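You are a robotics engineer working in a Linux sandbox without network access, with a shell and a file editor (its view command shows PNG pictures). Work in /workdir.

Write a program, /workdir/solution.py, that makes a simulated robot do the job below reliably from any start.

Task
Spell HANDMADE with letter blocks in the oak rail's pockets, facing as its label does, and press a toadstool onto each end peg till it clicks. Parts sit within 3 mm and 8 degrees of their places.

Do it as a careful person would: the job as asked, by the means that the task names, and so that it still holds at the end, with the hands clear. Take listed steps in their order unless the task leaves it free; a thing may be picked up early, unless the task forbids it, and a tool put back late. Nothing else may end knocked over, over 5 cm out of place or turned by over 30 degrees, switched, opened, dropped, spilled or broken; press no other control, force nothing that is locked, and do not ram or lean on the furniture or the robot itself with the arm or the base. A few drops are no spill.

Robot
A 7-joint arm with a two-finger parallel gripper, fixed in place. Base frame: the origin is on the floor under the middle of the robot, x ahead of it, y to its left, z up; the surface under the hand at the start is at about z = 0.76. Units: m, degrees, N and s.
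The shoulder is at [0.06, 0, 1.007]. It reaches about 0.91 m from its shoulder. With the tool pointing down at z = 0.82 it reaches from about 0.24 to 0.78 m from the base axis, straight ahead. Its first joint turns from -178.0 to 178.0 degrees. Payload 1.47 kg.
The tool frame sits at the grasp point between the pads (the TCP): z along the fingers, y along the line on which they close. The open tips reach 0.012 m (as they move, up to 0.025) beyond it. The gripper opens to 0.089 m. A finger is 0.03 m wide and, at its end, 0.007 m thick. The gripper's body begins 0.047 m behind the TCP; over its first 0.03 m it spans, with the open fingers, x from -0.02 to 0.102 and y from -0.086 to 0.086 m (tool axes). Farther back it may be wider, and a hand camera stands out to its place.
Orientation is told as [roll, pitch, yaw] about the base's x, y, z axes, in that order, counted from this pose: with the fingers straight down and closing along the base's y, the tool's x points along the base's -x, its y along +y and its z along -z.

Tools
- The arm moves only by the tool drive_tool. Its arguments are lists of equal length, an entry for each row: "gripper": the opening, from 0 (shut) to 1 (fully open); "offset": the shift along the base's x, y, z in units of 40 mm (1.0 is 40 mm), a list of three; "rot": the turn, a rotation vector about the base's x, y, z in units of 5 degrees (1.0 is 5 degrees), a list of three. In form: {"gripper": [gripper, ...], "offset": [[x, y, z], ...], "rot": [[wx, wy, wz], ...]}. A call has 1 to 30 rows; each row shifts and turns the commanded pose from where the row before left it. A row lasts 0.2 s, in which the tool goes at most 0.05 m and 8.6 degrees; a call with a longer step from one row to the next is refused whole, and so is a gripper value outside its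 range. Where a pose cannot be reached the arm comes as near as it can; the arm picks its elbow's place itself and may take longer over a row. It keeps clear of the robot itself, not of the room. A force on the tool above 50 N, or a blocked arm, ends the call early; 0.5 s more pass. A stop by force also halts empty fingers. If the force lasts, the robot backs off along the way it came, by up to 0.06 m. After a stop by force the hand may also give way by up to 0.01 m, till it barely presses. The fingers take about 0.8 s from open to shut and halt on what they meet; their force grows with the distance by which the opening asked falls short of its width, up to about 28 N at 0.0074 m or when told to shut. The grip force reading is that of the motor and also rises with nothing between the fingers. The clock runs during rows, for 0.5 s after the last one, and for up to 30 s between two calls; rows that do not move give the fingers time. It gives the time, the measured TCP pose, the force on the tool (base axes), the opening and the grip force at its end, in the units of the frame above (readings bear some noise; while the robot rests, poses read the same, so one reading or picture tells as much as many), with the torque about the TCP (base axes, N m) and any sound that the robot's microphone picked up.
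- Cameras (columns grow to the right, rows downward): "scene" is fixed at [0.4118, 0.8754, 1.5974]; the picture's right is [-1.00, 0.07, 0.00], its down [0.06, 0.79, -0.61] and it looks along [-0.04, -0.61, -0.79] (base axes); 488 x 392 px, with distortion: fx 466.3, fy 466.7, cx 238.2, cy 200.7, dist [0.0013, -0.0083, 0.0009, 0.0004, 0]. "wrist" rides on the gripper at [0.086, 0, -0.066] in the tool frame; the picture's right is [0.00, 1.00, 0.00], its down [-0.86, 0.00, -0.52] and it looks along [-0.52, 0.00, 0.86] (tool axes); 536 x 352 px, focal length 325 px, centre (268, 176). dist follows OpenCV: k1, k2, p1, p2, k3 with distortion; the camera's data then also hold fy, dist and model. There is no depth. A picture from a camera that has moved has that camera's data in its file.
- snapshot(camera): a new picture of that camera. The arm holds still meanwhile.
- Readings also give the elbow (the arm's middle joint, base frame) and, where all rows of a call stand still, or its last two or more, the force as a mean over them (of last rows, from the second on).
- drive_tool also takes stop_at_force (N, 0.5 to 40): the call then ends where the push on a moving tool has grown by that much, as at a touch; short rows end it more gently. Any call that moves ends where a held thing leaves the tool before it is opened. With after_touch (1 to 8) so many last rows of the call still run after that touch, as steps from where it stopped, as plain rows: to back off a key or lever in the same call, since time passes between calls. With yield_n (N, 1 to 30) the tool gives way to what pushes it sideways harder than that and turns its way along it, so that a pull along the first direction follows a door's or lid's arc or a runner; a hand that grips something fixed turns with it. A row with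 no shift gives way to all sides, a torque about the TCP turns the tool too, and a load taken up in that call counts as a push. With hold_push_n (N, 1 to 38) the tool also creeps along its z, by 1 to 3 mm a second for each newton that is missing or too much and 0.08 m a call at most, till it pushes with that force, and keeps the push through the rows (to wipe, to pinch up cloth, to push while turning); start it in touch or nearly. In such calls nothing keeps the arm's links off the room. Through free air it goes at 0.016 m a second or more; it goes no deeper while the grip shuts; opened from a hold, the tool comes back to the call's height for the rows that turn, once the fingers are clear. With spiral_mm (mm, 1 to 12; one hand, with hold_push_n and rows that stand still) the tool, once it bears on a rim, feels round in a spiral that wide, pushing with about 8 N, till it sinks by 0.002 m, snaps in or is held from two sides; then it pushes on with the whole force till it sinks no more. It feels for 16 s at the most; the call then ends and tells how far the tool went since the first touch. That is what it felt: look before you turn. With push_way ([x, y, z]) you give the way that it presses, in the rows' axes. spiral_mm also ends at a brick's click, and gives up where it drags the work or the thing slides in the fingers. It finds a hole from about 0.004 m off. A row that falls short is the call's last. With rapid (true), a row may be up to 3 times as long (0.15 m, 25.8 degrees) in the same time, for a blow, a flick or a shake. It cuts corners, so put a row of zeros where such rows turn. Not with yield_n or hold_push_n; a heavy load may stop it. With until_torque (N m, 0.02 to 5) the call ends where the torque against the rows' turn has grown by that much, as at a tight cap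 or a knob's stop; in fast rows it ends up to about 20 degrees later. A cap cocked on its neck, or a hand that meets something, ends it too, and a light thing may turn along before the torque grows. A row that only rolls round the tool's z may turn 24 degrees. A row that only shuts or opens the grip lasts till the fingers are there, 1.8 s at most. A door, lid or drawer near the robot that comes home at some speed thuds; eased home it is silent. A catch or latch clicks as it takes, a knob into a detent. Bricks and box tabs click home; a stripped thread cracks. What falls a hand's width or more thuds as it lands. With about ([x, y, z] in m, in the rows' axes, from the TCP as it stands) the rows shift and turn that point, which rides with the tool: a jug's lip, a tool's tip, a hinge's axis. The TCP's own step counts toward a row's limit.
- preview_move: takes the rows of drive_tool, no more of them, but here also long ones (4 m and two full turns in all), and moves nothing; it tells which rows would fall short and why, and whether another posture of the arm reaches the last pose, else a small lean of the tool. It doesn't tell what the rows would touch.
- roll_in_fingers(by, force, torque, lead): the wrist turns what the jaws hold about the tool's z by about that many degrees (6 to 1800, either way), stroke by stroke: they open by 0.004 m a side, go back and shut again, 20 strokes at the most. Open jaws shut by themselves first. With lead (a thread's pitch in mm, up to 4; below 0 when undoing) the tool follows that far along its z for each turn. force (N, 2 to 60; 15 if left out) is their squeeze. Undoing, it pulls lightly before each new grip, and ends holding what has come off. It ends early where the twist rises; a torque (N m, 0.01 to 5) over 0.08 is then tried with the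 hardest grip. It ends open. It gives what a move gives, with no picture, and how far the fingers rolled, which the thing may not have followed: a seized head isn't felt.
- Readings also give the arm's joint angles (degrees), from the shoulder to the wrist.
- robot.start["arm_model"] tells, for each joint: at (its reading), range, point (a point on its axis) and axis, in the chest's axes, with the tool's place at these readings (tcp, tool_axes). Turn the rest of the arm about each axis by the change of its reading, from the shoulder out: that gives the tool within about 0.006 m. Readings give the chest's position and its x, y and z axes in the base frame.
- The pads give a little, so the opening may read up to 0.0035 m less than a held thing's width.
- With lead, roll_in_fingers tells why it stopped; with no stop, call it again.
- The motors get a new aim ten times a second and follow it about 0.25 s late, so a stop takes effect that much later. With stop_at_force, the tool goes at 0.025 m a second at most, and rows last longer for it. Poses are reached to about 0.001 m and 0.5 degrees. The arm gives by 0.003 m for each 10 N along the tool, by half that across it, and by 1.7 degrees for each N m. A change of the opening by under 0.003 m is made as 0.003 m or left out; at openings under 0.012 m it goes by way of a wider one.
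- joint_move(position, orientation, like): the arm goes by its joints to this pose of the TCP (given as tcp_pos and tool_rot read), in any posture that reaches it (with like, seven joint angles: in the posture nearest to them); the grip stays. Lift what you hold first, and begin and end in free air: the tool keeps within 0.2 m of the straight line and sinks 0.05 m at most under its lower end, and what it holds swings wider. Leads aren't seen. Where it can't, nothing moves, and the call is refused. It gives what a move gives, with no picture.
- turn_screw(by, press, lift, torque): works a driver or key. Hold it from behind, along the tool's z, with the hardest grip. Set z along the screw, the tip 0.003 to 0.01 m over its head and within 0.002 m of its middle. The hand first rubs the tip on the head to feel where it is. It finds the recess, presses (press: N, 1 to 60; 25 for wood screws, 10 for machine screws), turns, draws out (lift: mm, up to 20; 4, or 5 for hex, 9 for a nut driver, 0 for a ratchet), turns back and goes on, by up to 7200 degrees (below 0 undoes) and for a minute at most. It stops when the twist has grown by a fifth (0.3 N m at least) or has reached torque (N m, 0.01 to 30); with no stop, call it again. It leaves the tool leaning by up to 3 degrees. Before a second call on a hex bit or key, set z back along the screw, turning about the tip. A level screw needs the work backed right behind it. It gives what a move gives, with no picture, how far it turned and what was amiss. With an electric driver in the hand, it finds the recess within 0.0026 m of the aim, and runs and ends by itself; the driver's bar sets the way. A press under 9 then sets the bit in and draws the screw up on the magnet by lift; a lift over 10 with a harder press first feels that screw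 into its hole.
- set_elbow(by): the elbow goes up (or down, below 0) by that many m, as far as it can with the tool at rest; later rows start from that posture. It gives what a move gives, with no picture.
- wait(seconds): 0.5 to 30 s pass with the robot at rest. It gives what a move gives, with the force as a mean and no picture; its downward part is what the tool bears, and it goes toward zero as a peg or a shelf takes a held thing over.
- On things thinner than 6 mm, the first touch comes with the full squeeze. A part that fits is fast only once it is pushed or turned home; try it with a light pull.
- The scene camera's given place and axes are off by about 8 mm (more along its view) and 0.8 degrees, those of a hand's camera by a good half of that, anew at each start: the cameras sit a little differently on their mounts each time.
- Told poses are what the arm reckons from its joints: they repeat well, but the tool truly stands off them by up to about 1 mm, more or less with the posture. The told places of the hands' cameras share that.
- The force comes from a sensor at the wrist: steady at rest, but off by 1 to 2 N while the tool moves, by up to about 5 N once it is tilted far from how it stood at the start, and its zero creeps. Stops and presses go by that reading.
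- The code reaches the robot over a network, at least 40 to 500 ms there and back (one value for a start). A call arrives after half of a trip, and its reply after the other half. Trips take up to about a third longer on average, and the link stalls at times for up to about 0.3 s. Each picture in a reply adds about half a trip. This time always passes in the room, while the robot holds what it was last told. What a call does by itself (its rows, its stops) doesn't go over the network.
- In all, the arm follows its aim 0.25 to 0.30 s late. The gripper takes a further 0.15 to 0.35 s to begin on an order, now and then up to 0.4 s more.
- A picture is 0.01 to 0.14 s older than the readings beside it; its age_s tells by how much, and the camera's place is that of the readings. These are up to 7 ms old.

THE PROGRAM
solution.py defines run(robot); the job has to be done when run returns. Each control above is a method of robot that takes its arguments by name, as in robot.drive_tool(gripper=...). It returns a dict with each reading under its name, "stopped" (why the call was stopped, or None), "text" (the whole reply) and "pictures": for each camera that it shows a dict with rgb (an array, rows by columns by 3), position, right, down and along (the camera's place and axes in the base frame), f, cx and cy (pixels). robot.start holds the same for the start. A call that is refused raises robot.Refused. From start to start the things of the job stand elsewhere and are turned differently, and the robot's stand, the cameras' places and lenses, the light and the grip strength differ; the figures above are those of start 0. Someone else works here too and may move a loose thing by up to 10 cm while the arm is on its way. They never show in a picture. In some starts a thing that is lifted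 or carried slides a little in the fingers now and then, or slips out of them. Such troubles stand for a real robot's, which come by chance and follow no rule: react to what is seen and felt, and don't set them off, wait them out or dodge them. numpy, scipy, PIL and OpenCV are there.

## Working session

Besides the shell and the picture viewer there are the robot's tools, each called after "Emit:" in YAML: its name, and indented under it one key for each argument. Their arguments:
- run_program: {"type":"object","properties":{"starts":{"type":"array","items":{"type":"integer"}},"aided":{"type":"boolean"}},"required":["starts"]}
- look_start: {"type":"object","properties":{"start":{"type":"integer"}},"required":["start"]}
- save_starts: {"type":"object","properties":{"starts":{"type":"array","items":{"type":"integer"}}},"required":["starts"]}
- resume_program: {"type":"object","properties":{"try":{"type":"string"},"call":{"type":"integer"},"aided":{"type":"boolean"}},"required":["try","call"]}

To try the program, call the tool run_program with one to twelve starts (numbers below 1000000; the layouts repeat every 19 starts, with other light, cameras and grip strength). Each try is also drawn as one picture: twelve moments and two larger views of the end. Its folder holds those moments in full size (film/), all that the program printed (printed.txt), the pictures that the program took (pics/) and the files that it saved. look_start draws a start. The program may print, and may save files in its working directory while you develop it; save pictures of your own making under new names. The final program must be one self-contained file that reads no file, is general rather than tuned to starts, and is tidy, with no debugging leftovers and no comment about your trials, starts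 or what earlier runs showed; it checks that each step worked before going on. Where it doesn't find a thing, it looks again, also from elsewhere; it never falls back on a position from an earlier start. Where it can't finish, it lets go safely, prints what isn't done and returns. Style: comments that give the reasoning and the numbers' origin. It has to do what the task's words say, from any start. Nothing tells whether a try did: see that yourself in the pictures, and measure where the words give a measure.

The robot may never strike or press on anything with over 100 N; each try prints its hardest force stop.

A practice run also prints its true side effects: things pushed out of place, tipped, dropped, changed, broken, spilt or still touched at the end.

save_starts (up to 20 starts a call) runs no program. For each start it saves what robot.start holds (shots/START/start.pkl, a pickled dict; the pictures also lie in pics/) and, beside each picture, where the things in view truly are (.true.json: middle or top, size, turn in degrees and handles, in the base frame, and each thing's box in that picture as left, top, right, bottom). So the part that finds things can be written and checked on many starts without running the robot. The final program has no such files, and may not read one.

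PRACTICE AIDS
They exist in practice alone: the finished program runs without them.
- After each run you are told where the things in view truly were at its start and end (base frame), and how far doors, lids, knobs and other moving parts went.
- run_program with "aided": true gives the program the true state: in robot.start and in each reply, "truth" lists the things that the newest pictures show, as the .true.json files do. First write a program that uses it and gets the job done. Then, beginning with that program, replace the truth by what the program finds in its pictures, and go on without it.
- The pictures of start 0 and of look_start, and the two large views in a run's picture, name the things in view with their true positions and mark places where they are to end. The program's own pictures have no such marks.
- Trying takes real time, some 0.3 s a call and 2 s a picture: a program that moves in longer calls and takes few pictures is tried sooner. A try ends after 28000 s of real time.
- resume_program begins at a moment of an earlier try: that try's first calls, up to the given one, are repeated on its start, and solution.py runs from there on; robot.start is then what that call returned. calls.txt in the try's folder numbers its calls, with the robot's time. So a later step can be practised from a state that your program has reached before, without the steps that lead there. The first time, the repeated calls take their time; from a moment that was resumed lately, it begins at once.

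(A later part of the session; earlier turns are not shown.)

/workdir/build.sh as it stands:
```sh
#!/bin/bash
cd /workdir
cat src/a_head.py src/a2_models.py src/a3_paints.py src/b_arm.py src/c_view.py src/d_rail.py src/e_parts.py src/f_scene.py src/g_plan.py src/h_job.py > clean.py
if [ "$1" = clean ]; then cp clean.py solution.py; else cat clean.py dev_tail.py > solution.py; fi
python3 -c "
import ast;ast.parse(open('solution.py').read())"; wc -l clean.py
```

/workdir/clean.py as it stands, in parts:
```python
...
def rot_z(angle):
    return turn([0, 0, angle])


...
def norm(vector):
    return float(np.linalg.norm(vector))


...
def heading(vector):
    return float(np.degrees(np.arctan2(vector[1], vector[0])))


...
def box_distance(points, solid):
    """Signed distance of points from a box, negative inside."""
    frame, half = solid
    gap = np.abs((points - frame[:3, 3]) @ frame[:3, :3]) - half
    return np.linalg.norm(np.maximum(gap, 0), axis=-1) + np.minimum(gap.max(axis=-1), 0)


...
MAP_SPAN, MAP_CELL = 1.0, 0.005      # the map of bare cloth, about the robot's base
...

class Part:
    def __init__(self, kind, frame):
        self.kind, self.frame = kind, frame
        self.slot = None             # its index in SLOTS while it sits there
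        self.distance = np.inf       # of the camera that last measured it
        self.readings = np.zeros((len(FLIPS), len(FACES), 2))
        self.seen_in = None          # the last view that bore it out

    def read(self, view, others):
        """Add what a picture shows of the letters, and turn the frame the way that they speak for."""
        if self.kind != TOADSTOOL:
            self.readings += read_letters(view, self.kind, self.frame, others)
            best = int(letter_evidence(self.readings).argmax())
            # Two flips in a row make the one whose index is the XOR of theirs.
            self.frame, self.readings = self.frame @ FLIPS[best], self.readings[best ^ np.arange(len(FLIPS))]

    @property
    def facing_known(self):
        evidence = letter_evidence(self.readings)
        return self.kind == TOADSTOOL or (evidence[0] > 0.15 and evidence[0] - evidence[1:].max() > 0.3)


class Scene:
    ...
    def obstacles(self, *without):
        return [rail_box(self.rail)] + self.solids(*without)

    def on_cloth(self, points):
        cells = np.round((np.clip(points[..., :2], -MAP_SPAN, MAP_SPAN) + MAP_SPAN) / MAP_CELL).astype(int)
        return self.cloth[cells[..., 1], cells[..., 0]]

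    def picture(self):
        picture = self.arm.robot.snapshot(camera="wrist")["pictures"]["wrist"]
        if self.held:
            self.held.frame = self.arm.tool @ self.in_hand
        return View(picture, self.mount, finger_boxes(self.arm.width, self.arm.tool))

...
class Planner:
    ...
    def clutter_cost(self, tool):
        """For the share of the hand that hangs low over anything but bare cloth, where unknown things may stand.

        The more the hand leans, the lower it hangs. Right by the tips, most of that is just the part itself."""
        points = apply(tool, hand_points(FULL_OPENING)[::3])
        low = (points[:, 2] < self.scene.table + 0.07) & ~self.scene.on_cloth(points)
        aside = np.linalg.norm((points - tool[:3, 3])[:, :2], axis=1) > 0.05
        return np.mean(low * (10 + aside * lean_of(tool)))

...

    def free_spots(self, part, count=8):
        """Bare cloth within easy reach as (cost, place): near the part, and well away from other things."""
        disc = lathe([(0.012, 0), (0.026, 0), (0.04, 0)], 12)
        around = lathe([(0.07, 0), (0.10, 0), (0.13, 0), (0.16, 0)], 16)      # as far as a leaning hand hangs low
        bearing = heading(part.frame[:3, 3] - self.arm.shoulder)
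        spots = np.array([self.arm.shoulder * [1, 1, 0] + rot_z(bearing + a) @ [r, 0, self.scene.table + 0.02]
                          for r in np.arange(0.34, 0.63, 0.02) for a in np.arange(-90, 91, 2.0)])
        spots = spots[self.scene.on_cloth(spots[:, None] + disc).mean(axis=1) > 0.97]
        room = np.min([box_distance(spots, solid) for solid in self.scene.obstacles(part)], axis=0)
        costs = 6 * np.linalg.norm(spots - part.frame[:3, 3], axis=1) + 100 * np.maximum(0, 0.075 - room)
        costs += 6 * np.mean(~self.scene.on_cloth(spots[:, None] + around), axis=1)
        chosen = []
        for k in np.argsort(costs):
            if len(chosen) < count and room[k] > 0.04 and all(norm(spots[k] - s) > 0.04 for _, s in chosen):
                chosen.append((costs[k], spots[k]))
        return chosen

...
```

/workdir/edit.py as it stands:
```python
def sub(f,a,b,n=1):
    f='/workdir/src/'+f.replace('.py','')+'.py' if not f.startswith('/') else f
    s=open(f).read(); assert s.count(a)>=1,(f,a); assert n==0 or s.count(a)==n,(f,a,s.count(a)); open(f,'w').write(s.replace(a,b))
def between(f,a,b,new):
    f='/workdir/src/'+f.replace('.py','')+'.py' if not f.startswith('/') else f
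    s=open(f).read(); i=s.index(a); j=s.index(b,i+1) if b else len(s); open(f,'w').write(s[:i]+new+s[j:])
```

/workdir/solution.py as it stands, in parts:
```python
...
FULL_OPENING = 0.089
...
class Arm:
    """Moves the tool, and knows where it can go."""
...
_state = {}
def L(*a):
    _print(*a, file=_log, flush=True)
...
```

View /workdir/v/a.png

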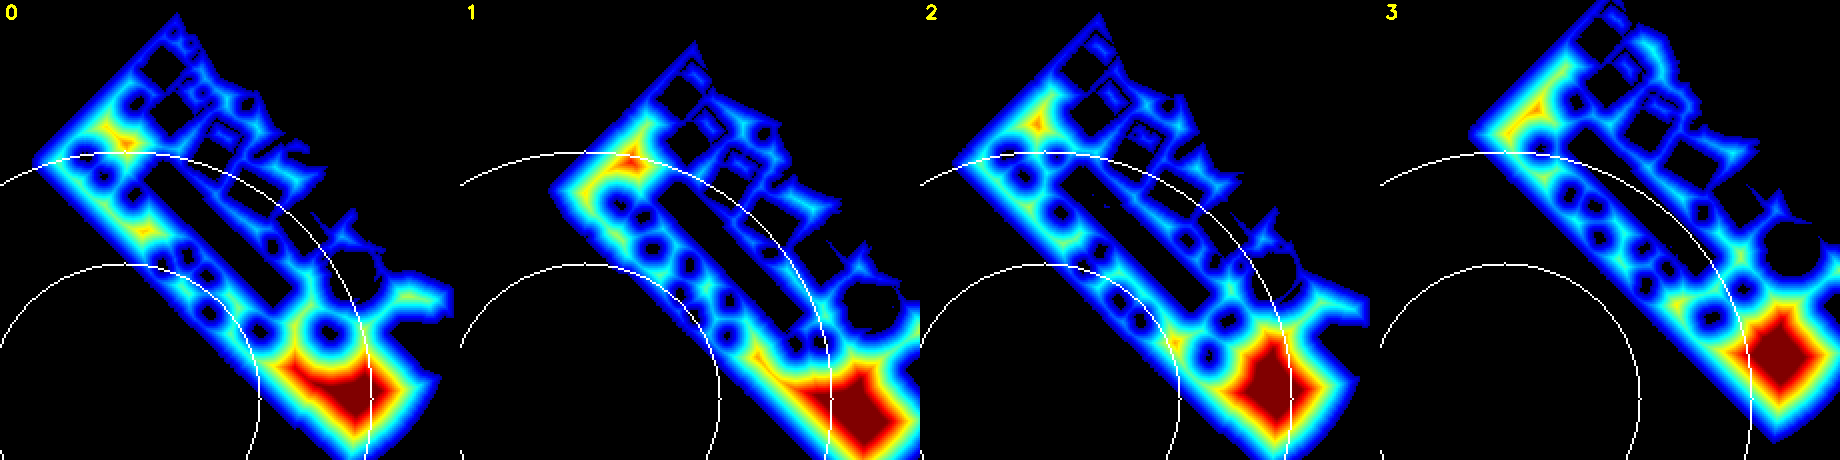

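```bash
cd /workdir && python3 - <<'E'
from edit import sub, between
between('g_plan', '    def free_spots(self', '        chosen = []\n', '''    def free_spots(self, part, count=8):
        """Bare cloth within easy reach as (cost, place): near the part, and well away from other things."""
        bearing = heading(part.frame[:3, 3] - self.arm.shoulder)
        spots = np.array([self.arm.shoulder * [1, 1, 0] + rot_z(bearing + a) @ [r, 0, self.scene.table + 0.02]
                          for r in np.arange(0.34, 0.63, 0.02) for a in np.arange(-90, 91, 2.0)])
        bare = on_map(cv2.distanceTransform(self.scene.cloth.astype(np.uint8), cv2.DIST_L2, 5), spots) * MAP_CELL
        room = np.min([bare] + [box_distance(spots, solid) for solid in self.scene.obstacles(part)], axis=0)
        # The open fingers need 75 mm; a hand that leans by 55 degrees hangs low for 140 mm.
        costs = 100 * np.maximum(0, 0.075 - room) + 15 * np.maximum(0, 0.14 - room)
        costs += 6 * np.linalg.norm(spots - part.frame[:3, 3], axis=1)
''')
sub('g_plan', "& ~self.scene.on_cloth(points)", "& ~on_map(self.scene.cloth, points)")
between('f_scene', '    def on_cloth(self', '    def picture(self', '')
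sub('f_scene', '''

class Part:
''', '''

def on_map(image, points):
    cells = np.round((np.clip(points[..., :2], -MAP_SPAN, MAP_SPAN) + MAP_SPAN) / MAP_CELL).astype(int)
    return image[cells[..., 1], cells[..., 0]]


class Part:
''')
E
grep -n "on_cloth" src/*.py fault_*.py dev_tail.py; ./build.sh; awk 'length>120' clean.py; cat fault_drop.py; cat fault_mix.py
```

```text
fault_mix.py:31:            if min(box_distance(end, s) for s in sc.obstacles(part)) < 0.04 or not sc.on_cloth(end + way * 0.03): continue
2063 clean.py

# ================= fault injection: drops =================
_rng = None
_ONLY = [8, 0, 9, 1]
_drops = collections.Counter()
_drive3 = Arm.drive
def _dropping(arm, offsets, turns, **k):
    global _rng
    job = _state['job']; sc = job.scene
    if _rng is None: _rng = np.random.default_rng(int(abs(sum(job.robot.start['tcp_pos'])) * 1e4) + 1)
    if sc.held and not k and len(offsets) > 9 and arm.tool[2, 3] > 0.89 and _drops[_state['slot']] < 1:
        _drops[_state['slot']] += 1
        n = int(_rng.integers(0, len(offsets) - 3))
        L('DROP', sc.held.kind, 'row', n, 'of', len(offsets))
        g = [0.0] * n + [(arm.width + 0.012) / FULL_OPENING] * 4
        arm.reply = arm.robot.drive_tool(gripper=g, offset=offsets[:n + 4], rot=turns[:n + 4])
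        arm.reply = arm.robot.drive_tool(gripper=[0.0], offset=[[0, 0, 0]], rot=[[0, 0, 0]])
        return 'left'
    return _drive3(arm, offsets, turns, **k)
Arm.drive = _dropping
def _work(self):
    self.attempt('rail', self.survey)
    for _ in range(2):
        for slot in _ONLY:
            _state['slot'] = slot
            for _ in range(TRIES):
                if self.done(slot) or not self.attempt(SLOTS[slot][0], self.fill, slot): break
    self.attempt('table', self.round_up); self.tidy()
    _print('RESULT', [self.done(s) for s in _ONLY])
Job.work = _work
Job.finish = lambda self: self.put_back()

# ================= fault injection: wrong beliefs, a missed click, a toppled spare block =================
_F = dict(rng=None, done=set())
def _once(tag):
    if tag in _F['done']: return False
    _F['done'].add(tag); return True
def _rnd(job):
    if _F['rng'] is None: _F['rng'] = np.random.default_rng(int(abs(sum(job.robot.start['tcp_pos'])) * 1e4) + 2)
    return _F['rng']
def _jolt(job, frame, far, spin):
    r = _rnd(job)
    return pose(rot_z(r.uniform(-spin, spin)) @ frame[:3, :3], frame[:3, 3] + rot_z(r.uniform(0, 360)) @ [r.uniform(0.2, 1) * far, 0, 0])
_insert = Job.insert
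def _insert2(job, plan):
    if plan.slot in (0, 3) and _once(('rail', plan.slot)):
        new = _jolt(job, job.scene.rail, 0.1 if plan.slot == 0 else 0.05, 12); L('FAULT rail', _rel(new)); _print('FAULT rail', _rel(new)); job.scene.move_rail(new)
    return _insert(job, plan)
Job.insert = _insert2
_press = Job.press
def _press2(job):
    if job.scene.held and _once('press'):
        L('FAULT no press'); return False
    return _press(job)
Job.press = _press2
def _topple(job):
    sc = job.scene
    for part in [p for p in sc.parts if p.kind in 'FW']:
        for side in (1, -1):
            way = part.frame[:3, 1] * side
            end = part.frame[:3, 3] + way * 0.05
            if min(box_distance(end, s) for s in sc.obstacles(part)) < 0.04 or not sc.on_cloth(end + way * 0.03): continue
            for yaw in (90, -90):
                t = pose(rot_z(heading(way) + yaw) @ DOWN, part.frame[:3, 3] - way * 0.03 + UP * (0.018 + 0.0255))
                if job.arm.reaches(t) and job.planner.room(t, 0.0, 0.0, sc.obstacles(part)) > 0.003:
                    job.travel(t, 0); job.arm.go(shifted(t, way * 0.05), step=0.006); job.arm.go(shifted(job.arm.tool, UP * 0.08)); L('FAULT toppled', part.kind); _print('FAULT toppled', part.kind)
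                    job.see(part.frame[:3, 3], [0, 90, 180, 270], 25, 0.3)
                    return
def _work(self):
    self.attempt('rail', self.survey)
    for _ in range(2):
        for slot in [0, 1, 2, 3, 8, 9]:
            if slot in (1, 9) and _once(('moved', slot)):
                for p in self.scene.loose(SLOTS[slot][0]):
                    p.frame = _jolt(self, p.frame, 0.1, 40); L('FAULT moved', p.kind, _rel(p.frame))
            for _ in range(TRIES):
                if self.done(slot) or not self.attempt(SLOTS[slot][0], self.fill, slot): break
    self.attempt('topple', _topple, self)
    self.attempt('table', self.round_up); self.tidy()
    _print('RESULT', [self.done(s) for s in [0, 1, 2, 3, 8, 9]])
Job.work = _work
Job.finish = lambda self: self.put_back()
```

```bash
cd /workdir && sed -i 's/sc.on_cloth(end + way \* 0.03)/on_map(sc.cloth, end + way * 0.03)/' fault_mix.py && cat > fault_full.py <<'E'

# ================= fault injection: drops anywhere in the whole job =================
_rng = None
_count = [0]
_drive3 = Arm.drive
def _dropping(arm, offsets, turns, **k):
    global _rng
    job = _state['job']; sc = job.scene
    if _rng is None: _rng = np.random.default_rng(int(abs(sum(job.robot.start['tcp_pos'])) * 1e4) + 77)
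    if sc.held and not k and len(offsets) > 5 and _count[0] < 4 and norm(np.sum(offsets, axis=0)) > 1.0 and _rng.random() < 0.012 * len(offsets):
        _count[0] += 1
        n = int(_rng.integers(0, len(offsets) - 1))
        L('DROP', sc.held.kind, 'row', n, 'of', len(offsets))
        m = min(n + 4, len(offsets))
        g = ([0.0] * n + [(arm.width + 0.012) / FULL_OPENING] * 4)[:m]
        arm.reply = arm.robot.drive_tool(gripper=g, offset=offsets[:m], rot=turns[:m])
        arm.reply = arm.robot.drive_tool(gripper=[0.0], offset=[[0, 0, 0]], rot=[[0, 0, 0]])
        return 'left'
    return _drive3(arm, offsets, turns, **k)
Arm.drive = _dropping
E
./build.sh && cat fault_full.py >> solution.py
```

```text
2063 clean.py
```

Emit:
run_program:
  starts: [0,1,3,5,6,7,9,11,14,15,16,17]
  aided: true

```text
start 0: the program ran to its end; ended at 500 s after 260 calls; force stops 0; side effects: none; picture: runs/041_start0/film.png
truly, at the start (base frame, m): oak sign rail middle [0.551, 0.368, 0.785], turned -47.0 degrees; red letter block middle [0.736, 0.315, 0.785], turned -21.0 degrees; blue letter block middle [0.255, 0.438, 0.785], turned -85.0 degrees; green letter block middle [0.425, 0.37, 0.785], turned 87.0 degrees; orange letter block middle [0.62, 0.19, 0.785], turned 12.0 degrees; purple letter block middle [0.353, 0.416, 0.785], turned 47.0 degrees; blue letter block middle [0.644, 0.134, 0.785], turned -9.0 degrees; orange letter block middle [0.466, 0.276, 0.785], turned -148.0 degrees; pink letter block middle [0.67, 0.372, 0.785], turned 8.0 degrees; wooden toadstool middle [0.248, 0.615, 0.783], turned -46.0 degrees; wooden toadstool middle [0.767, 0.122, 0.783], turned 44.0 degrees; black letter block middle [0.254, 0.523, 0.785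], turned -39.0 degrees; teal letter block middle [0.403, 0.297, 0.785], turned -65.0 degrees; bag of carded blue buttons middle [0.445, 0.693, 0.765], turned -50.0 degrees; bag of carded green buttons middle [0.535, 0.585, 0.765], turned -31.0 degrees
truly, at the end (base frame, m): oak sign rail middle [0.551, 0.367, 0.785], turned -47.0 degrees; red letter block middle [0.445, 0.478, 0.813], turned -47.0 degrees; blue letter block middle [0.475, 0.447, 0.813], turned -47.0 degrees; green letter block middle [0.505, 0.414, 0.813], turned -47.0 degrees; orange letter block middle [0.626, 0.287, 0.813], turned -46.0 degrees; purple letter block middle [0.566, 0.352, 0.813], turned -46.0 degrees; blue letter block middle [0.596, 0.319, 0.813], turned -47.0 degrees; orange letter block middle [0.536, 0.382, 0.813], turned -46.0 degrees; pink letter block middle [0.657, 0.255, 0.813], turned -46.0 degrees; wooden toadstool middle [0.411, 0.515, 0.824], turned -113.0 degrees; wooden toadstool middle [0.69, 0.22, 0.824], turned -23.0 degrees; teal letter block middle [0.403, 0.297, 0.785], turned -65.0 degrees; cream gift card middle [0.633, 0.478, 0.76], turned -31.0 degrees; blue gift card middle [0.749, 0.389, 0.76], turned -54.0 degrees
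D: it slipped out of the fingers
HANDMADE is spelt and both toadstools have clicked home.

start 1: the program ran to its end; ended at 1044 s after 509 calls; force stops 0; side effects: none; picture: runs/041_start1/film.png
truly, at the start (base frame, m): oak sign rail middle [0.318, 0.365, 0.785], turned -47.0 degrees; red letter block middle [0.598, 0.118, 0.785], turned -140.0 degrees; blue letter block middle [0.008, 0.472, 0.785], turned -176.0 degrees; green letter block middle [0.5, 0.317, 0.785], turned 114.0 degrees; orange letter block middle [0.587, 0.037, 0.785], turned 143.0 degrees; purple letter block middle [0.036, 0.533, 0.785], turned 57.0 degrees; blue letter block middle [0.385, 0.19, 0.785], turned -144.0 degrees; orange letter block middle [0.091, 0.383, 0.785], turned -172.0 degrees; pink letter block middle [0.407, 0.127, 0.785], turned 149.0 degrees; wooden toadstool middle [0.138, 0.567, 0.783], turned 62.0 degrees; wooden toadstool middle [0.531, 0.157, 0.783], turned -52.0 degrees; teal letter block middle [0.226, 0.262, 0.785], turned -65.0 degrees; blue gift card middle [0.573, 0.354, 0.76], turned -54.0 degrees
truly, at the end (base frame, m): oak sign rail middle [0.318, 0.364, 0.785], turned -47.0 degrees; red letter block middle [0.214, 0.477, 0.813], turned -47.0 degrees; blue letter block middle [0.243, 0.445, 0.813], turned -47.0 degrees; green letter block middle [0.273, 0.411, 0.813], turned -47.0 degrees; orange letter block middle [0.393, 0.282, 0.813], turned -47.0 degrees; purple letter block middle [0.333, 0.347, 0.813], turned -47.0 degrees; blue letter block middle [0.362, 0.315, 0.813], turned -47.0 degrees; orange letter block middle [0.303, 0.38, 0.813], turned -47.0 degrees; pink letter block middle [0.423, 0.25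, 0.813], turned -47.0 degrees; wooden toadstool middle [0.18, 0.513, 0.824], turned 75.0 degrees; wooden toadstool middle [0.456, 0.215, 0.824], turned 120.0 degrees; teal letter block middle [0.226, 0.262, 0.785], turned -65.0 degrees; black letter block middle [0.078, 0.488, 0.785], turned -39.0 degrees; bag of carded green buttons middle [0.358, 0.55, 0.765], turned -31.0 degrees; cream gift card middle [0.456, 0.442, 0.76], turned -31.0 degrees
H: it slipped out of the fingers
H: it slipped out of the fingers
H: things aren't as they were last seen
H: things aren't as they were last seen
H: things aren't as they were last seen
H: things aren't as they were last seen
H: things aren't as they were last seen
M: it slipped out of the fingers
M: it slipped out of the fingers
H: things aren't as they were last seen
H: things aren't as they were last seen
H: things aren't as they were last seen
toadstool: things aren't as they were last seen
toadstool: things aren't as they were last seen
HANDMADE is spelt and both toadstools have clicked home.

start 3: the program ran to its end; ended at 697 s after 349 calls; force stops 0; side effects: none; picture: runs/041_start3/film.png
truly, at the start (base frame, m): oak sign rail middle [0.479, 0.421, 0.785], turned -44.0 degrees; red letter block middle [0.647, 0.173, 0.785], turned 171.0 degrees; blue letter block middle [0.222, 0.631, 0.785], turned 98.0 degrees; green letter block middle [0.483, 0.523, 0.785], turned 59.0 degrees; orange letter block middle [0.631, 0.375, 0.785], turned 100.0 degrees; purple letter block middle [0.256, 0.764, 0.785], turned -119.0 degrees; blue letter block middle [0.445, 0.315, 0.785], turned 158.0 degrees; orange letter block middle [0.129, 0.571, 0.785], turned 114.0 degrees; pink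 letter block middle [0.48, 0.243, 0.785], turned -161.0 degrees; wooden toadstool middle [0.268, 0.464, 0.783], turned 142.0 degrees; wooden toadstool middle [0.527, 0.186, 0.783], turned 138.0 degrees; teal letter block middle [0.332, 0.368, 0.785], turned -65.0 degrees
truly, at the end (base frame, m): oak sign rail middle [0.479, 0.421, 0.785], turned -44.0 degrees; red letter block middle [0.369, 0.528, 0.813], turned -44.0 degrees; blue letter block middle [0.401, 0.497, 0.813], turned -44.0 degrees; green letter block middle [0.432, 0.467, 0.813], turned -44.0 degrees; orange letter block middle [0.463, 0.437, 0.813], turned -44.0 degrees; purple letter block middle [0.494, 0.406, 0.813], turned -44.0 degrees; blue letter block middle [0.527, 0.375, 0.813], turned -44.0 degrees; orange letter block middle [0.558, 0.345, 0.813], turned -44.0 degrees; pink letter block middle [0.59, 0.314, 0.813], turned -44.0 degrees; wooden toadstool middle [0.333, 0.562, 0.824], turned 118.0 degrees; wooden toadstool middle [0.625, 0.28, 0.824], turned 54.0 degrees; teal letter block middle [0.332, 0.368, 0.785], turned -65.0 degrees; black letter block middle [0.184, 0.594, 0.785], turned -39.0 degrees; cream gift card middle [0.562, 0.548, 0.76], turned -31.0 degrees; bag of carded green buttons middle [0.464, 0.656, 0.765], turned -31.0 degrees
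A: it slipped out of the fingers
A: it slipped out of the fingers
A: it slipped out of the fingers
A: there is no room for the fingers
D: it slipped out of the fingers
A: the fingers didn't close on it as they should
A: the fingers didn't close on it as they should
A: the fingers didn't close on it as they should
HANDMADE is spelt and both toadstools have clicked home.

start 5: the program ran to its end; ended at 830 s after 406 calls; force stops 0; side effects: none; picture: runs/041_start5/film.png
truly, at the start (base frame, m): oak sign rail middle [0.293, 0.411, 0.785], turned -44.0 degrees; red letter block middle [0.397, 0.168, 0.785], turned -38.0 degrees; blue letter block middle [0.086, 0.51, 0.785], turned -141.0 degrees; green letter block middle [-0.035, 0.604, 0.785], turned 169.0 degrees; orange letter block middle [0.273, 0.214, 0.785], turned 141.0 degrees; purple letter block middle [0.091, 0.735, 0.785], turned -142.0 degrees; blue letter block middle [0.265, 0.306, 0.785], turned 131.0 degrees; orange letter block middle [0.217, 0.357, 0.785], turned -76.0 degrees; pink letter block middle [0.429, 0.379, 0.785], turned 106.0 degrees; wooden toadstool middle [0.132, 0.43, 0.783], turned 4.0 degrees; wooden toadstool middle [0.559, 0.173, 0.783], turned 110.0 degrees; black letter block middle [0.007, 0.559, 0.785], turned -39.0 degrees; teal letter block middle [0.155, 0.332, 0.785], turned -65.0 degrees; bag of carded green buttons middle [0.288, 0.62, 0.765], turned -31.0 degrees; bag of carded blue buttons middle [0.198, 0.728, 0.765], turned -50.0 degrees; cream gift card middle [0.385, 0.513, 0.76], turned -31.0 degrees
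truly, at the end (base frame, m): oak sign rail middle [0.293, 0.411, 0.785], turned -44.0 degrees; red letter block middle [0.184, 0.519, 0.813], turned -44.0 degrees; blue letter block middle [0.215, 0.488, 0.813], turned -44.0 degrees; green letter block middle [0.247, 0.457, 0.813], turned -44.0 degrees; orange letter block middle [0.372, 0.334, 0.813], turned -44.0 degrees; purple letter block middle [0.309, 0.395, 0.813], turned -44.0 degrees; blue letter block middle [0.341, 0.365, 0.813], turned -44.0 degrees; orange letter block middle [0.278, 0.427, 0.813], turned -45.0 degrees; pink letter block middle [0.404, 0.303, 0.813], turned -44.0 degrees; wooden toadstool middle [0.148, 0.553, 0.824], turned 139.0 degrees; wooden toadstool middle [0.438, 0.269, 0.824], turned 126.0 degrees; teal letter block middle [0.155, 0.332, 0.785], turned -65.0 degrees; black letter block middle [0.007, 0.559, 0.785], turned -39.0 degrees; cream gift card middle [0.385, 0.513, 0.76], turned -31.0 degrees
M: it slipped out of the fingers
M: it slipped out of the fingers
M: it slipped out of the fingers
M: it slipped out of the fingers
M: it isn't where it was
E: it slipped out of the fingers
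HANDMADE is spelt and both toadstools have clicked home.

start 6: the program ran to its end; ended at 814 s after 370 calls; force stops 1, the hardest at 50 N; side effects: none; picture: runs/041_start6/film.png
truly, at the start (base frame, m): oak sign rail middle [0.472, 0.383, 0.785], turned -43.0 degrees; red letter block middle [0.679, 0.067, 0.785], turned 140.0 degrees; blue letter block middle [0.4, 0.317, 0.785], turned 11.0 degrees; green letter block middle [0.338, 0.41, 0.785], turned 154.0 degrees; orange letter block middle [0.502, 0.184, 0.785], turned -175.0 degrees; purple letter block middle [0.224, 0.401, 0.785], turned -123.0 degrees; blue letter block middle [0.263, 0.36, 0.785], turned 9.0 degrees; orange letter block middle [0.199, 0.471, 0.785], turned -133.0 degrees; pink letter block middle [0.619, 0.341, 0.785], turned -19.0 degrees; wooden toadstool middle [0.274, 0.464, 0.783], turned 108.0 degrees; wooden toadstool middle [0.452, 0.257, 0.783], turned -42.0 degrees; teal letter block middle [0.332, 0.297, 0.785], turned -65.0 degrees; bag of carded green buttons middle [0.465, 0.585, 0.765], turned -31.0 degrees; black letter block middle [0.184, 0.523, 0.785], turned -39.0 degrees; cream gift card middle [0.562, 0.477, 0.76], turned -31.0 degrees
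truly, at the end (base frame, m): oak sign rail middle [0.472, 0.383, 0.785], turned -44.0 degrees; red letter block middle [0.361, 0.489, 0.813], turned -43.0 degrees; blue letter block middle [0.392, 0.459, 0.813], turned -43.0 degrees; green letter block middle [0.425, 0.429, 0.813], turned -44.0 degrees; orange letter block middle [0.456, 0.398, 0.813], turned -43.0 degrees; purple letter block middle [0.488, 0.367, 0.813], turned -44.0 degrees; blue letter block middle [0.519, 0.338, 0.813], turned -43.0 degrees; orange letter block middle [0.552, 0.307, 0.813], turned -42.0 degrees; pink letter block middle [0.584, 0.276, 0.813], turned -43.0 degrees; wooden toadstool middle [0.196, 0.486, 0.781], turned -131.0 degrees; wooden toadstool middle [0.325, 0.523, 0.824], turned -146.0 degrees; teal letter block middle [0.333, 0.297, 0.785], turned -66.0 degrees; cream gift card middle [0.562, 0.477, 0.76], turned -31.0 degrees; blue gift card middle [0.679, 0.389, 0.76], turned -54.0 degrees; bag of carded green buttons middle [0.465, 0.585, 0.765], turned -31.0 degrees
N: it slipped out of the fingers
N: it slipped out of the fingers
N: it slipped out of the fingers
N: it slipped out of the fingers
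toadstool: things aren't as they were last seen
toadstool: it slipped out of the fingers
toadstool: no grasp was found
toadstool: no grasp was found
toadstool: no grasp was found
Not done: toadstool (place 10)

start 7: the program ran to its end; ended at 728 s after 337 calls; force stops 0; side effects: none; picture: runs/041_start7/film.png
truly, at the start (base frame, m): oak sign rail middle [0.392, 0.449, 0.785], turned -45.0 degrees; red letter block middle [0.542, 0.423, 0.785], turned -124.0 degrees; blue letter block middle [0.083, 0.557, 0.785], turned -82.0 degrees; green letter block middle [0.204, 0.516, 0.785], turned 120.0 degrees; orange letter block middle [0.468, 0.172, 0.785], turned 127.0 degrees; purple letter block middle [0.415, 0.526, 0.785], turned 96.0 degrees; blue letter block middle [0.407, 0.303, 0.785], turned -137.0 degrees; orange letter block middle [0.157, 0.464, 0.785], turned -85.0 degrees; pink letter block middle [0.563, 0.114, 0.785], turned 72.0 degrees; wooden toadstool middle [0.156, 0.687, 0.783], turned 136.0 degrees; wooden toadstool middle [0.458, 0.269, 0.783], turned -151.0 degrees; teal letter block middle [0.261, 0.368, 0.785], turned -65.0 degrees
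truly, at the end (base frame, m): oak sign rail middle [0.393, 0.451, 0.785], turned -45.0 degrees; red letter block middle [0.285, 0.559, 0.813], turned -45.0 degrees; blue letter block middle [0.316, 0.529, 0.813], turned -45.0 degrees; green letter block middle [0.347, 0.497, 0.813], turned -45.0 degrees; orange letter block middle [0.472, 0.373, 0.813], turned -45.0 degrees; purple letter block middle [0.41, 0.435, 0.813], turned -45.0 degrees; blue letter block middle [0.44, 0.404, 0.813], turned -46.0 degrees; orange letter block middle [0.377, 0.466, 0.813], turned -46.0 degrees; pink letter block middle [0.502, 0.342, 0.813], turned -45.0 degrees; wooden toadstool middle [0.25, 0.594, 0.824], turned 171.0 degrees; wooden toadstool middle [0.537, 0.307, 0.824], turned -96.0 degrees; teal letter block middle [0.261, 0.368, 0.785], turned -65.0 degrees; black letter block middle [0.113, 0.594, 0.785], turned -39.0 degrees; cream gift card middle [0.491, 0.548, 0.76], turned -31.0 degrees; bag of carded green buttons middle [0.394, 0.656, 0.765], turned -31.0 degrees
truly, parts that move: kitchen scale tare button slides from 0 (shut) to 2 (open) mm: -0 at the start, -0 to -0 on the way, -0 at the end
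H: it slipped out of the fingers
H: it slipped out of the fingers
H: it slipped out of the fingers
H: there is no room for the fingers
H: it slipped out of the fingers
HANDMADE is spelt and both toadstools have clicked home.

start 9: the program ran to its end; ended at 608 s after 294 calls; force stops 0; side effects: none; picture: runs/041_start9/film.png
truly, at the start (base frame, m): oak sign rail middle [0.284, 0.401, 0.785], turned -45.0 degrees; red letter block middle [0.245, 0.246, 0.785], turned 125.0 degrees; blue letter block middle [0.1, 0.468, 0.785], turned 136.0 degrees; green letter block middle [-0.031, 0.612, 0.785], turned 14.0 degrees; orange letter block middle [0.297, 0.198, 0.785], turned 101.0 degrees; purple letter block middle [0.412, 0.398, 0.785], turned -47.0 degrees; blue letter block middle [0.482, 0.345, 0.785], turned -113.0 degrees; orange letter block middle [0.197, 0.37, 0.785], turned 69.0 degrees; pink letter block middle [0.516, 0.198, 0.785], turned -151.0 degrees; wooden toadstool middle [0.092, 0.601, 0.783], turned -71.0 degrees; wooden toadstool middle [0.464, 0.114, 0.783], turned -99.0 degrees; teal letter block middle [0.155, 0.332, 0.785], turned -65.0 degrees; weighing bowl middle [0.604, 0.294, 0.783], turned -45.0 degrees
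truly, at the end (base frame, m): oak sign rail middle [0.285, 0.4, 0.785], turned -45.0 degrees; red letter block middle [0.176, 0.508, 0.813], turned -45.0 degrees; blue letter block middle [0.208, 0.478, 0.813], turned -45.0 degrees; green letter block middle [0.238, 0.447, 0.813], turned -45.0 degrees; orange letter block middle [0.363, 0.323, 0.813], turned -45.0 degrees; purple letter block middle [0.301, 0.384, 0.813], turned -44.0 degrees; blue letter block middle [0.333, 0.354, 0.813], turned -45.0 degrees; orange letter block middle [0.27, 0.416, 0.813], turned -45.0 degrees; pink letter block middle [0.395, 0.291, 0.813], turned -45.0 degrees; wooden toadstool middle [0.141, 0.543, 0.824], turned -109.0 degrees; wooden toadstool middle [0.429, 0.257, 0.824], turned -44.0 degrees; teal letter block middle [0.155, 0.332, 0.785], turned -65.0 degrees; black letter block middle [0.007, 0.559, 0.785], turned -39.0 degrees; cream gift card middle [0.385, 0.513, 0.76], turned -31.0 degrees
N: it slipped out of the fingers
M: it slipped out of the fingers
toadstool: it slipped out of the fingers
toadstool: it doesn't stand as it should
HANDMADE is spelt and both toadstools have clicked home.

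start 11: the program ran to its end; ended at 1129 s after 463 calls; force stops 0; side effects: none; picture: runs/041_start11/film.png
truly, at the start (base frame, m): oak sign rail middle [0.463, 0.449, 0.785], turned -45.0 degrees; red letter block middle [0.71, 0.257, 0.785], turned 114.0 degrees; blue letter block middle [0.17, 0.525, 0.785], turned -31.0 degrees; green letter block middle [0.368, 0.444, 0.785], turned 80.0 degrees; orange letter block middle [0.521, 0.251, 0.785], turned 20.0 degrees; purple letter block middle [0.257, 0.549, 0.785], turned 73.0 degrees; blue letter block middle [0.259, 0.464, 0.785], turned 72.0 degrees; orange letter block middle [0.293, 0.419, 0.785], turned -63.0 degrees; pink letter block middle [0.403, 0.302, 0.785], turned -170.0 degrees; wooden toadstool middle [0.263, 0.713, 0.783], turned -148.0 degrees; wooden toadstool middle [0.453, 0.342, 0.783], turned 38.0 degrees; teal letter block middle [0.332, 0.368, 0.785], turned -65.0 degrees; black letter block middle [0.184, 0.594, 0.785], turned -39.0 degrees; bag of carded green buttons middle [0.464, 0.656, 0.765], turned -31.0 degrees
truly, at the end (base frame, m): oak sign rail middle [0.463, 0.448, 0.785], turned -45.0 degrees; red letter block middle [0.354, 0.556, 0.813], turned -45.0 degrees; blue letter block middle [0.509, 0.401, 0.813], turned -44.0 degrees; green letter block middle [0.416, 0.494, 0.813], turned -44.0 degrees; orange letter block middle [0.541, 0.37, 0.813], turned -44.0 degrees; purple letter block middle [0.479, 0.432, 0.813], turned -45.0 degrees; blue letter block middle [0.385, 0.525, 0.813], turned -44.0 degrees; orange letter block middle [0.447, 0.463, 0.813], turned -44.0 degrees; pink letter block middle [0.572, 0.339, 0.813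], turned -44.0 degrees; wooden toadstool middle [0.319, 0.591, 0.824], turned -73.0 degrees; wooden toadstool middle [0.607, 0.305, 0.824], turned -151.0 degrees; teal letter block middle [0.332, 0.368, 0.785], turned -65.0 degrees; black letter block middle [0.184, 0.594, 0.785], turned -39.0 degrees; cream gift card middle [0.562, 0.548, 0.76], turned -31.0 degrees; bag of carded green buttons middle [0.466, 0.659, 0.765], turned -30.0 degrees
H: it slipped out of the fingers
N: it slipped out of the fingers
N: it slipped out of the fingers
N: things aren't as they were last seen
N: things aren't as they were last seen
N: it slipped out of the fingers
N: things aren't as they were last seen
toadstool: it doesn't stand as it should
HANDMADE is spelt and both toadstools have clicked home.

start 14: the program ran to its end; ended at 774 s after 323 calls; force stops 0; side effects: none; picture: runs/041_start14/film.png
truly, at the start (base frame, m): oak sign rail middle [0.476, 0.352, 0.785], turned -45.0 degrees; red letter block middle [0.732, 0.168, 0.785], turned 133.0 degrees; blue letter block middle [0.135, 0.554, 0.785], turned 70.0 degrees; green letter block middle [0.467, 0.266, 0.785], turned 145.0 degrees; orange letter block middle [0.67, 0.281, 0.785], turned -81.0 degrees; purple letter block middle [0.13, 0.487, 0.785], turned 139.0 degrees; blue letter block middle [0.509, 0.201, 0.785], turned -96.0 degrees; orange letter block middle [0.227, 0.459, 0.785], turned 128.0 degrees; pink letter block middle [0.516, 0.111, 0.785], turned -16.0 degrees; wooden toadstool middle [0.197, 0.624, 0.783], turned 0.0 degrees; wooden toadstool middle [0.72, 0.084, 0.783], turned -33.0 degrees; teal letter block middle [0.332, 0.297, 0.785], turned -65.0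 degrees
truly, at the end (base frame, m): oak sign rail middle [0.476, 0.352, 0.785], turned -45.0 degrees; red letter block middle [0.367, 0.46, 0.813], turned -45.0 degrees; blue letter block middle [0.524, 0.306, 0.813], turned -44.0 degrees; green letter block middle [0.429, 0.398, 0.813], turned -45.0 degrees; orange letter block middle [0.461, 0.368, 0.813], turned -45.0 degrees; purple letter block middle [0.492, 0.336, 0.813], turned -45.0 degrees; blue letter block middle [0.399, 0.429, 0.813], turned -45.0 degrees; orange letter block middle [0.555, 0.275, 0.813], turned -45.0 degrees; pink letter block middle [0.587, 0.244, 0.813], turned -45.0 degrees; wooden toadstool middle [0.332, 0.495, 0.824], turned -45.0 degrees; wooden toadstool middle [0.621, 0.21, 0.824], turned 162.0 degrees; teal letter block middle [0.332, 0.297, 0.785], turned -65.0 degrees; cream gift card middle [0.562, 0.478, 0.76], turned -31.0 degrees
M: it slipped out of the fingers
E: it slipped out of the fingers
E: it slipped out of the fingers
HANDMADE is spelt and both toadstools have clicked home.

start 15: the program ran to its end; ended at 1626 s after 746 calls; force stops 0; side effects: none; picture: runs/041_start15/film.png
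truly, at the start (base frame, m): oak sign rail middle [0.431, 0.532, 0.785], turned -45.0 degrees; red letter block middle [0.184, 0.588, 0.785], turned -148.0 degrees; blue letter block middle [0.421, 0.431, 0.785], turned 73.0 degrees; green letter block middle [0.452, 0.35, 0.785], turned -176.0 degrees; orange letter block middle [0.652, 0.412, 0.785], turned -119.0 degrees; purple letter block middle [0.113, 0.656, 0.785], turned 126.0 degrees; blue letter block middle [0.254, 0.567, 0.785], turned 142.0 degrees; orange letter block middle [0.516, 0.555, 0.785], turned -133.0 degrees; pink letter block middle [0.469, 0.264, 0.785], turned -138.0 degrees; wooden toadstool middle [0.232, 0.783, 0.783], turned -72.0 degrees; wooden toadstool middle [0.647, 0.323, 0.783], turned -67.0 degrees
truly, at the end (base frame, m): oak sign rail middle [0.43, 0.53, 0.785], turned -45.0 degrees; red letter block middle [0.344, 0.653, 0.811], turned -80.0 degrees; blue letter block middle [0.477, 0.483, 0.813], turned -45.0 degrees; green letter block middle [0.443, 0.607, 0.771], turned -107.0 degrees; orange letter block middle [0.509, 0.453, 0.813], turned -45.0 degrees; purple letter block middle [0.446, 0.515, 0.813], turned -44.0 degrees; blue letter block middle [0.353, 0.608, 0.813], turned -46.0 degrees; orange letter block middle [0.415, 0.546, 0.813], turned -44.0 degrees; pink letter block middle [0.539, 0.422, 0.813], turned -44.0 degrees; wooden toadstool middle [0.287, 0.674, 0.824], turned -17.0 degrees; wooden toadstool middle [0.574, 0.387, 0.824], turned 168.0 degrees; teal letter block middle [0.328, 0.435, 0.785], turned -50.0 degrees; black letter block middle [0.184, 0.665, 0.785], turned -39.0 degrees; bag of carded green buttons middle [0.464, 0.726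, 0.765], turned -31.0 degrees; cream gift card middle [0.562, 0.619, 0.76], turned -31.0 degrees
H: it slipped out of the fingers
H: it slipped out of the fingers
H: none was found
N: it slipped out of the fingers
N: it slipped out of the fingers
N: no grasp was found
H: none was found
N: no grasp was found
H: none was found
N: no grasp was found
H: none was found
N: no grasp was found
H: none was found
N: no grasp was found
H: none was found
N: no grasp was found
Not done: H (place 1), N (place 3)

start 16: the program ran to its end; ended at 745 s after 357 calls; force stops 0; side effects: none; picture: runs/041_start16/film.png
truly, at the start (base frame, m): oak sign rail middle [0.475, 0.281, 0.785], turned -44.0 degrees; red letter block middle [0.605, -0.06, 0.785], turned -85.0 degrees; blue letter block middle [0.211, 0.501, 0.785], turned 0.0 degrees; green letter block middle [0.588, 0.287, 0.785], turned 174.0 degrees; orange letter block middle [0.719, -0.018, 0.785], turned 163.0 degrees; purple letter block middle [0.263, 0.468, 0.785], turned 66.0 degrees; blue letter block middle [0.268, 0.261, 0.785], turned -36.0 degrees; orange letter block middle [0.23, 0.413, 0.785], turned -96.0 degrees; pink letter block middle [0.464, 0.128, 0.785], turned -48.0 degrees; wooden toadstool middle [0.128, 0.417, 0.783], turned -173.0 degrees; wooden toadstool middle [0.545, 0.064, 0.783], turned -40.0 degrees; black letter block middle [0.184, 0.453, 0.785], turned -39.0 degrees; bag of carded blue buttons middle [0.375, 0.622, 0.765], turned -50.0 degrees; teal letter block middle [0.332, 0.226, 0.785], turned -65.0 degrees; bag of carded green buttons middle [0.464, 0.514, 0.765], turned -31.0 degrees
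truly, at the end (base frame, m): oak sign rail middle [0.475, 0.282, 0.785], turned -44.0 degrees; red letter block middle [0.366, 0.39, 0.813], turned -45.0 degrees; blue letter block middle [0.523, 0.237, 0.813], turned -45.0 degrees; green letter block middle [0.428, 0.329, 0.813], turned -44.0 degrees; orange letter block middle [0.555, 0.205, 0.813], turned -45.0 degrees; purple letter block middle [0.49, 0.267, 0.813], turned -45.0 degrees; blue letter block middle [0.397, 0.359, 0.813], turned -44.0 degrees; orange letter block middle [0.46, 0.298, 0.813], turned -44.0 degrees; pink letter block middle [0.586, 0.175, 0.813], turned -44.0 degrees; wooden toadstool middle [0.33, 0.424, 0.824], turned 120.0 degrees; wooden toadstool middle [0.62, 0.14, 0.824], turned 36.0 degrees; teal letter block middle [0.332, 0.226, 0.785], turned -65.0 degrees; cream gift card middle [0.562, 0.407, 0.76], turned -31.0 degrees
H: it slipped out of the fingers
N: it slipped out of the fingers
D: it slipped out of the fingers
D: it slipped out of the fingers
D: it slipped out of the fingers
HANDMADE is spelt and both toadstools have clicked home.

start 17: the program ran to its end; ended at 1055 s after 555 calls; force stops 0; side effects: none; picture: runs/041_start17/film.png
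truly, at the start (base frame, m): oak sign rail middle [0.335, 0.411, 0.785], turned -42.0 degrees; red letter block middle [0.382, 0.212, 0.785], turned -169.0 degrees; blue letter block middle [0.109, 0.482, 0.785], turned 143.0 degrees; green letter block middle [0.113, 0.581, 0.785], turned -81.0 degrees; orange letter block middle [0.636, 0.2, 0.785], turned 137.0 degrees; purple letter block middle [0.394, 0.465, 0.785], turned -43.0 degrees; blue letter block middle [0.271, 0.309, 0.785], turned -7.0 degrees; orange letter block middle [0.17, 0.458, 0.785], turned 56.0 degrees; pink letter block middle [0.471, 0.403, 0.785], turned -108.0 degrees; wooden toadstool middle [-0.025, 0.616, 0.783], turned -46.0 degrees; wooden toadstool middle [0.519, 0.121, 0.783], turned 72.0 degrees; teal letter block middle [0.191, 0.368, 0.785], turned -65.0 degrees
truly, at the end (base frame, m): oak sign rail middle [0.335, 0.41, 0.785], turned -42.0 degrees; red letter block middle [0.22, 0.512, 0.813], turned -41.0 degrees; blue letter block middle [0.385, 0.366, 0.813], turned -41.0 degrees; green letter block middle [0.286, 0.454, 0.813], turned -42.0 degrees; orange letter block middle [0.417, 0.336, 0.813], turned -42.0 degrees; purple letter block middle [0.352, 0.395, 0.813], turned -41.0 degrees; blue letter block middle [0.253, 0.483, 0.813], turned -41.0 degrees; orange letter block middle [0.319, 0.424, 0.813], turned -42.0 degrees; pink letter block middle [0.451, 0.307, 0.813], turned -41.0 degrees; wooden toadstool middle [0.183, 0.545, 0.824], turned -40.0 degrees; wooden toadstool middle [0.487, 0.275, 0.824], turned -150.0 degrees; teal letter block middle [0.192, 0.368, 0.785], turned -68.0 degrees; cream gift card middle [0.421, 0.548, 0.76], turned -31.0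 degrees; black letter block middle [0.042, 0.594, 0.785], turned -39.0 degrees
truly, parts that move: kitchen scale tare button slides from 0 (shut) to 2 (open) mm: -0 at the start, -0 to -0 on the way, -0 at the end
H: it slipped out of the fingers
H: no grasp was found
A: the fingers didn't close on it as they should
A: the fingers didn't close on it as they should
A: the fingers didn't close on it as they should
A: the fingers didn't close on it as they should
A: it didn't go into its pocket
A: the fingers didn't close on it as they should
A: the fingers didn't close on it as they should
A: the fingers didn't close on it as they should
toadstool: things aren't as they were last seen
toadstool: it slipped out of the fingers
toadstool: it slipped out of the fingers
HANDMADE is spelt and both toadstools have clicked home.
```

```bash
cd /workdir && for s in 15 6; do echo == $s; grep -n "PICK\|PRINT\|DROP\|IDENT\|GONE\|EXAMINE" runs/041_start$s/log.txt | cut -c1-170 | awk '/DROP/{f=1} f' | head -42; done
```

```text
== 15
64:DROP H row 2 of 30
65:PRINT H: it slipped out of the fingers
75: PICK H [-209.7 -118.7  -15.1][  -0.     0.  -129.8] lean 0->0 w 0.022 0.038 tilt 0->0 goal [-154.    0.   13.][0. 0. 0.] 0 cpu 16
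85:DROP H row 25 of 30
86:PRINT H: it slipped out of the fingers
92: EXAMINE
100: EXAMINE
123: EXAMINE
133: EXAMINE
173:PRINT H: none was found
176: PICK A [-150.7 -101.4  -14.9][  -0.1   -0.  -172.8] lean 0->0 w 0.022 0.038 tilt 0->0 goal [-110.    0.   13.][0. 0. 0.] 1 cpu 41
205: PICK N [ 141.6 -114.4  -14.9][  -0.     0.  -131.4] lean 0->0 w 0.022 0.038 tilt 0->0 goal [-66.   0.  13.][0. 0. 0.] 2 cpu 43
216:DROP N row 25 of 30
217:PRINT N: it slipped out of the fingers
223: EXAMINE
227:    GONE F None [  -5.  -136.7  -15.1][  0.    0.  -20.1]
233:    IDENTIFIED N None [ -17.8 -103.8  -28.1][-90.    1.2  -1.2] err [-1.6 -1.3 -0.1] yaw -46/-46 tilt 90/90
235: PICK N [ -17.8 -103.8  -28.1][-90.    1.2  -1.2] lean 0->0 w 0.034 0.05 tilt 90->90 goal [-130.7 -132.3  -28.4][-55.3 -87.6  87.6] None cpu 47
261: PICK N [-130.7 -132.6  -28.4][-55.3 -87.6  87.5] lean 55->35 w 0.034 0.05 tilt 90->0 goal [-130.8 -132.4  -14.4][ 0.  0. 60.] None cpu 49
287: PICK N [-130.2 -131.7  -15.3][-0.   0.  59.9] lean 0->0 w 0.022 0.038 tilt 0->0 goal [-66.   0.  13.][0. 0. 0.] 2 cpu 51
297:DROP N row 7 of 9
298:PRINT N: it slipped out of the fingers
304: EXAMINE
312:    IDENTIFIED N None [-45.4  62.7 -29. ][-80.2  48.5 -48.5] err [-1.7 -0.  -0. ] yaw -107/-107 tilt 90/90
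313:PRINT N: no grasp was found
319: EXAMINE
327:    IDENTIFIED N None [-45.4  62.6 -28.8][-80.2  48.6 -48.6] err [-1.7  0.1  0.1] yaw -107/-107 tilt 90/90
328: PICK D [ 44.1  76.8 -15.5][  0.    0.1 -88. ] lean 5->5 w 0.022 0.038 tilt 0->0 goal [-22.   0.  13.][0. 0. 0.] 3 cpu 57
357: PICK M [-313.8 -135.7  -15.5][ -0.    0.  170.2] lean 0->0 w 0.022 0.038 tilt 0->0 goal [22.  0. 13.][0. 0. 0.] 4 cpu 59
386: PICK A [ 62.8 -78.7 -15.2][  0.1   0.1 117.5] lean 0->0 w 0.022 0.038 tilt 0->0 goal [66.  0. 13.][0. 0. 0.] 5 cpu 61
415: PICK D [240.5  71.8 -15.5][ -0.   -0.  -74.5] lean 10->10 w 0.022 0.038 tilt 0->0 goal [110.   0.  13.][0. 0. 0.] 6 cpu 63
444: PICK E [ 215.7 -161.6  -15.3][ -0.    0.  -93.3] lean 0->0 w 0.022 0.038 tilt 0->0 goal [154.   0.  13.][0. 0. 0.] 7 cpu 65
492: EXAMINE
502: EXAMINE
519: EXAMINE
551:PRINT H: none was found
554:PRINT N: no grasp was found
570: EXAMINE
578:    IDENTIFIED N None [-46.4  64.  -29.2][-80.3  48.2 -48.2] err [-1.7  0.1 -0.2] yaw -107/-107 tilt 90/90
588: EXAMINE
598: EXAMINE
615: EXAMINE
== 6
125:DROP N row 9 of 27
126:PRINT N: it slipped out of the fingers
132: EXAMINE
140:    IDENTIFIED N None [ -50.5 -124.7  -28.1][-73.  -63.2  63.2] err [-0.3  0.9  0.4] yaw 38/-142 tilt 90/90
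150: PICK N [ -50.6 -125.1  -28.8][ 65.  -75.5 -75.6] lean 0->0 w 0.05 0.066 tilt 90->90 goal [-307.2   -5.9  -29.6][ 79.7 -49.7 -49.7] None cpu 26
158:DROP N row 7 of 10
159:PRINT N: it slipped out of the fingers
165: EXAMINE
173:    IDENTIFIED N None [ -52.  -124.3  -29. ][-71.5 -65.7  65.7] err [-0.5  1.4  0.1] yaw 42/-138 tilt 90/90
183: PICK N [ -52.  -124.9  -29.1][ 66.5 -73.3 -73.4] lean 0->0 w 0.05 0.066 tilt 90->90 goal [-309.2   -7.1  -29.6][ 79.8 -49.5 -49.5] None cpu 33
209: PICK N [-309.3   -7.7  -29.6][ 79.8 -49.5 -49.5] lean 60->30 w 0.034 0.05 tilt 90->0 goal [-309.5   -7.2  -15.6][  0.   0. 180.] None cpu 34
236: PICK N [-310.3   -6.4  -15.5][   0.    -0.  -179.6] lean 0->0 w 0.022 0.038 tilt 0->0 goal [-66.   0.  13.][0. 0. 0.] 2 cpu 37
246:DROP N row 3 of 25
247:PRINT N: it slipped out of the fingers
257: PICK N [-272.3    1.8  -15.6][ -0.    0.  153.4] lean 0->0 w 0.022 0.038 tilt 0->0 goal [-66.   0.  13.][0. 0. 0.] 2 cpu 39
267:DROP N row 0 of 22
268:PRINT N: it slipped out of the fingers
278: PICK N [-273.7    2.8  -15.1][ -0.    0.  155.7] lean 0->0 w 0.022 0.038 tilt 0->0 goal [-66.   0.  13.][0. 0. 0.] 2 cpu 42
307: PICK D [ 158.9 -125.1  -15.5][   0.   -0. -131.] lean 0->0 w 0.022 0.038 tilt 0->0 goal [-22.   0.  13.][0. 0. 0.] 3 cpu 44
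336: PICK M [-192.8 -159.1  -16.3][ -0.    0.  -81.3] lean 0->0 w 0.022 0.038 tilt 0->0 goal [22.  0. 13.][0. 0. 0.] 4 cpu 46
365: PICK A [-135.9 -161.9  -15.5][ 0.   0.1 52. ] lean 0->0 w 0.022 0.038 tilt 0->0 goal [66.  0. 13.][0. 0. 0.] 5 cpu 48
394: PICK D [-259.9 -124.1  -15.4][ -0.1   0.  -89.6] lean 0->0 w 0.022 0.038 tilt 0->0 goal [110.   0.  13.][0. 0. 0.] 6 cpu 51
423: PICK E [136.9  71.2 -14.9][ 0.   0.  24.4] lean 0->0 w 0.022 0.03 tilt 0->0 goal [154.   0.  13.][0. 0. 0.] 7 cpu 53
463: PICK toadstool [-199.7  -77.7  -16.9][-0.   0.  43.5] lean 0->0 w 0.038 0.054 tilt 0->0 goal [-203.     0.    23.5][  0.   0. -20.] 8 cpu 59
467:    GONE toadstool None [-199.7  -77.7  -16.9][-0.   0.  43.5]
468:PRINT toadstool: things aren't as they were last seen
474: EXAMINE
482:    IDENTIFIED toadstool None [-254.2 -118.1  -21.4][  20.9 -178.8    0. ] err [-0.   1.6 -0.3] yaw 150/56 tilt 180/180
483: PICK toadstool [-254.2 -118.1  -21.4][  20.9 -178.8    0. ] lean 45->55 w 0.022 0.038 tilt 180->80 goal [-309.3   -6.6  -22.1][-37.8  70.5  -3.1] None cpu 64
492:PRINT toadstool: it slipped out of the fingers
498: EXAMINE
506:    IDENTIFIED toadstool None [-271.4 -115.3  -18.9][ 43.6 139.3  75.6] err [-0.7  1.5  0.3] yaw 102/-131 tilt 123/123
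507: PICK toadstool [  72.4 -105.1  -16.9][-0.   0.  43.5] lean 0->0 w 0.038 0.054 tilt 0->0 goal [-203.     0.    23.5][  0.   0. -60.] 8 cpu 68
542:PRINT toadstool: no grasp was found
562: EXAMINE
570:    IDENTIFIED toadstool None [-272.1 -115.6  -18.5][ 21.5 139.3  68.6] err [-0.7  1.5  0.4] yaw 112/-131 tilt 123/123
571:PRINT toadstool: no grasp was found
588: EXAMINE
596:    IDENTIFIED toadstool None [-272.  -115.5  -18.6][ 75.1 135.1  82.9] err [-0.6  1.4  0.4] yaw 89/-131 tilt 123/123
597:PRINT toadstool: no grasp was found
615: EXAMINE
623:    IDENTIFIED toadstool None [-272.  -115.8  -17.9][ 20.1 138.6  68.1] err [-0.8  1.3  1. ] yaw 112/-131 tilt 123/123
```

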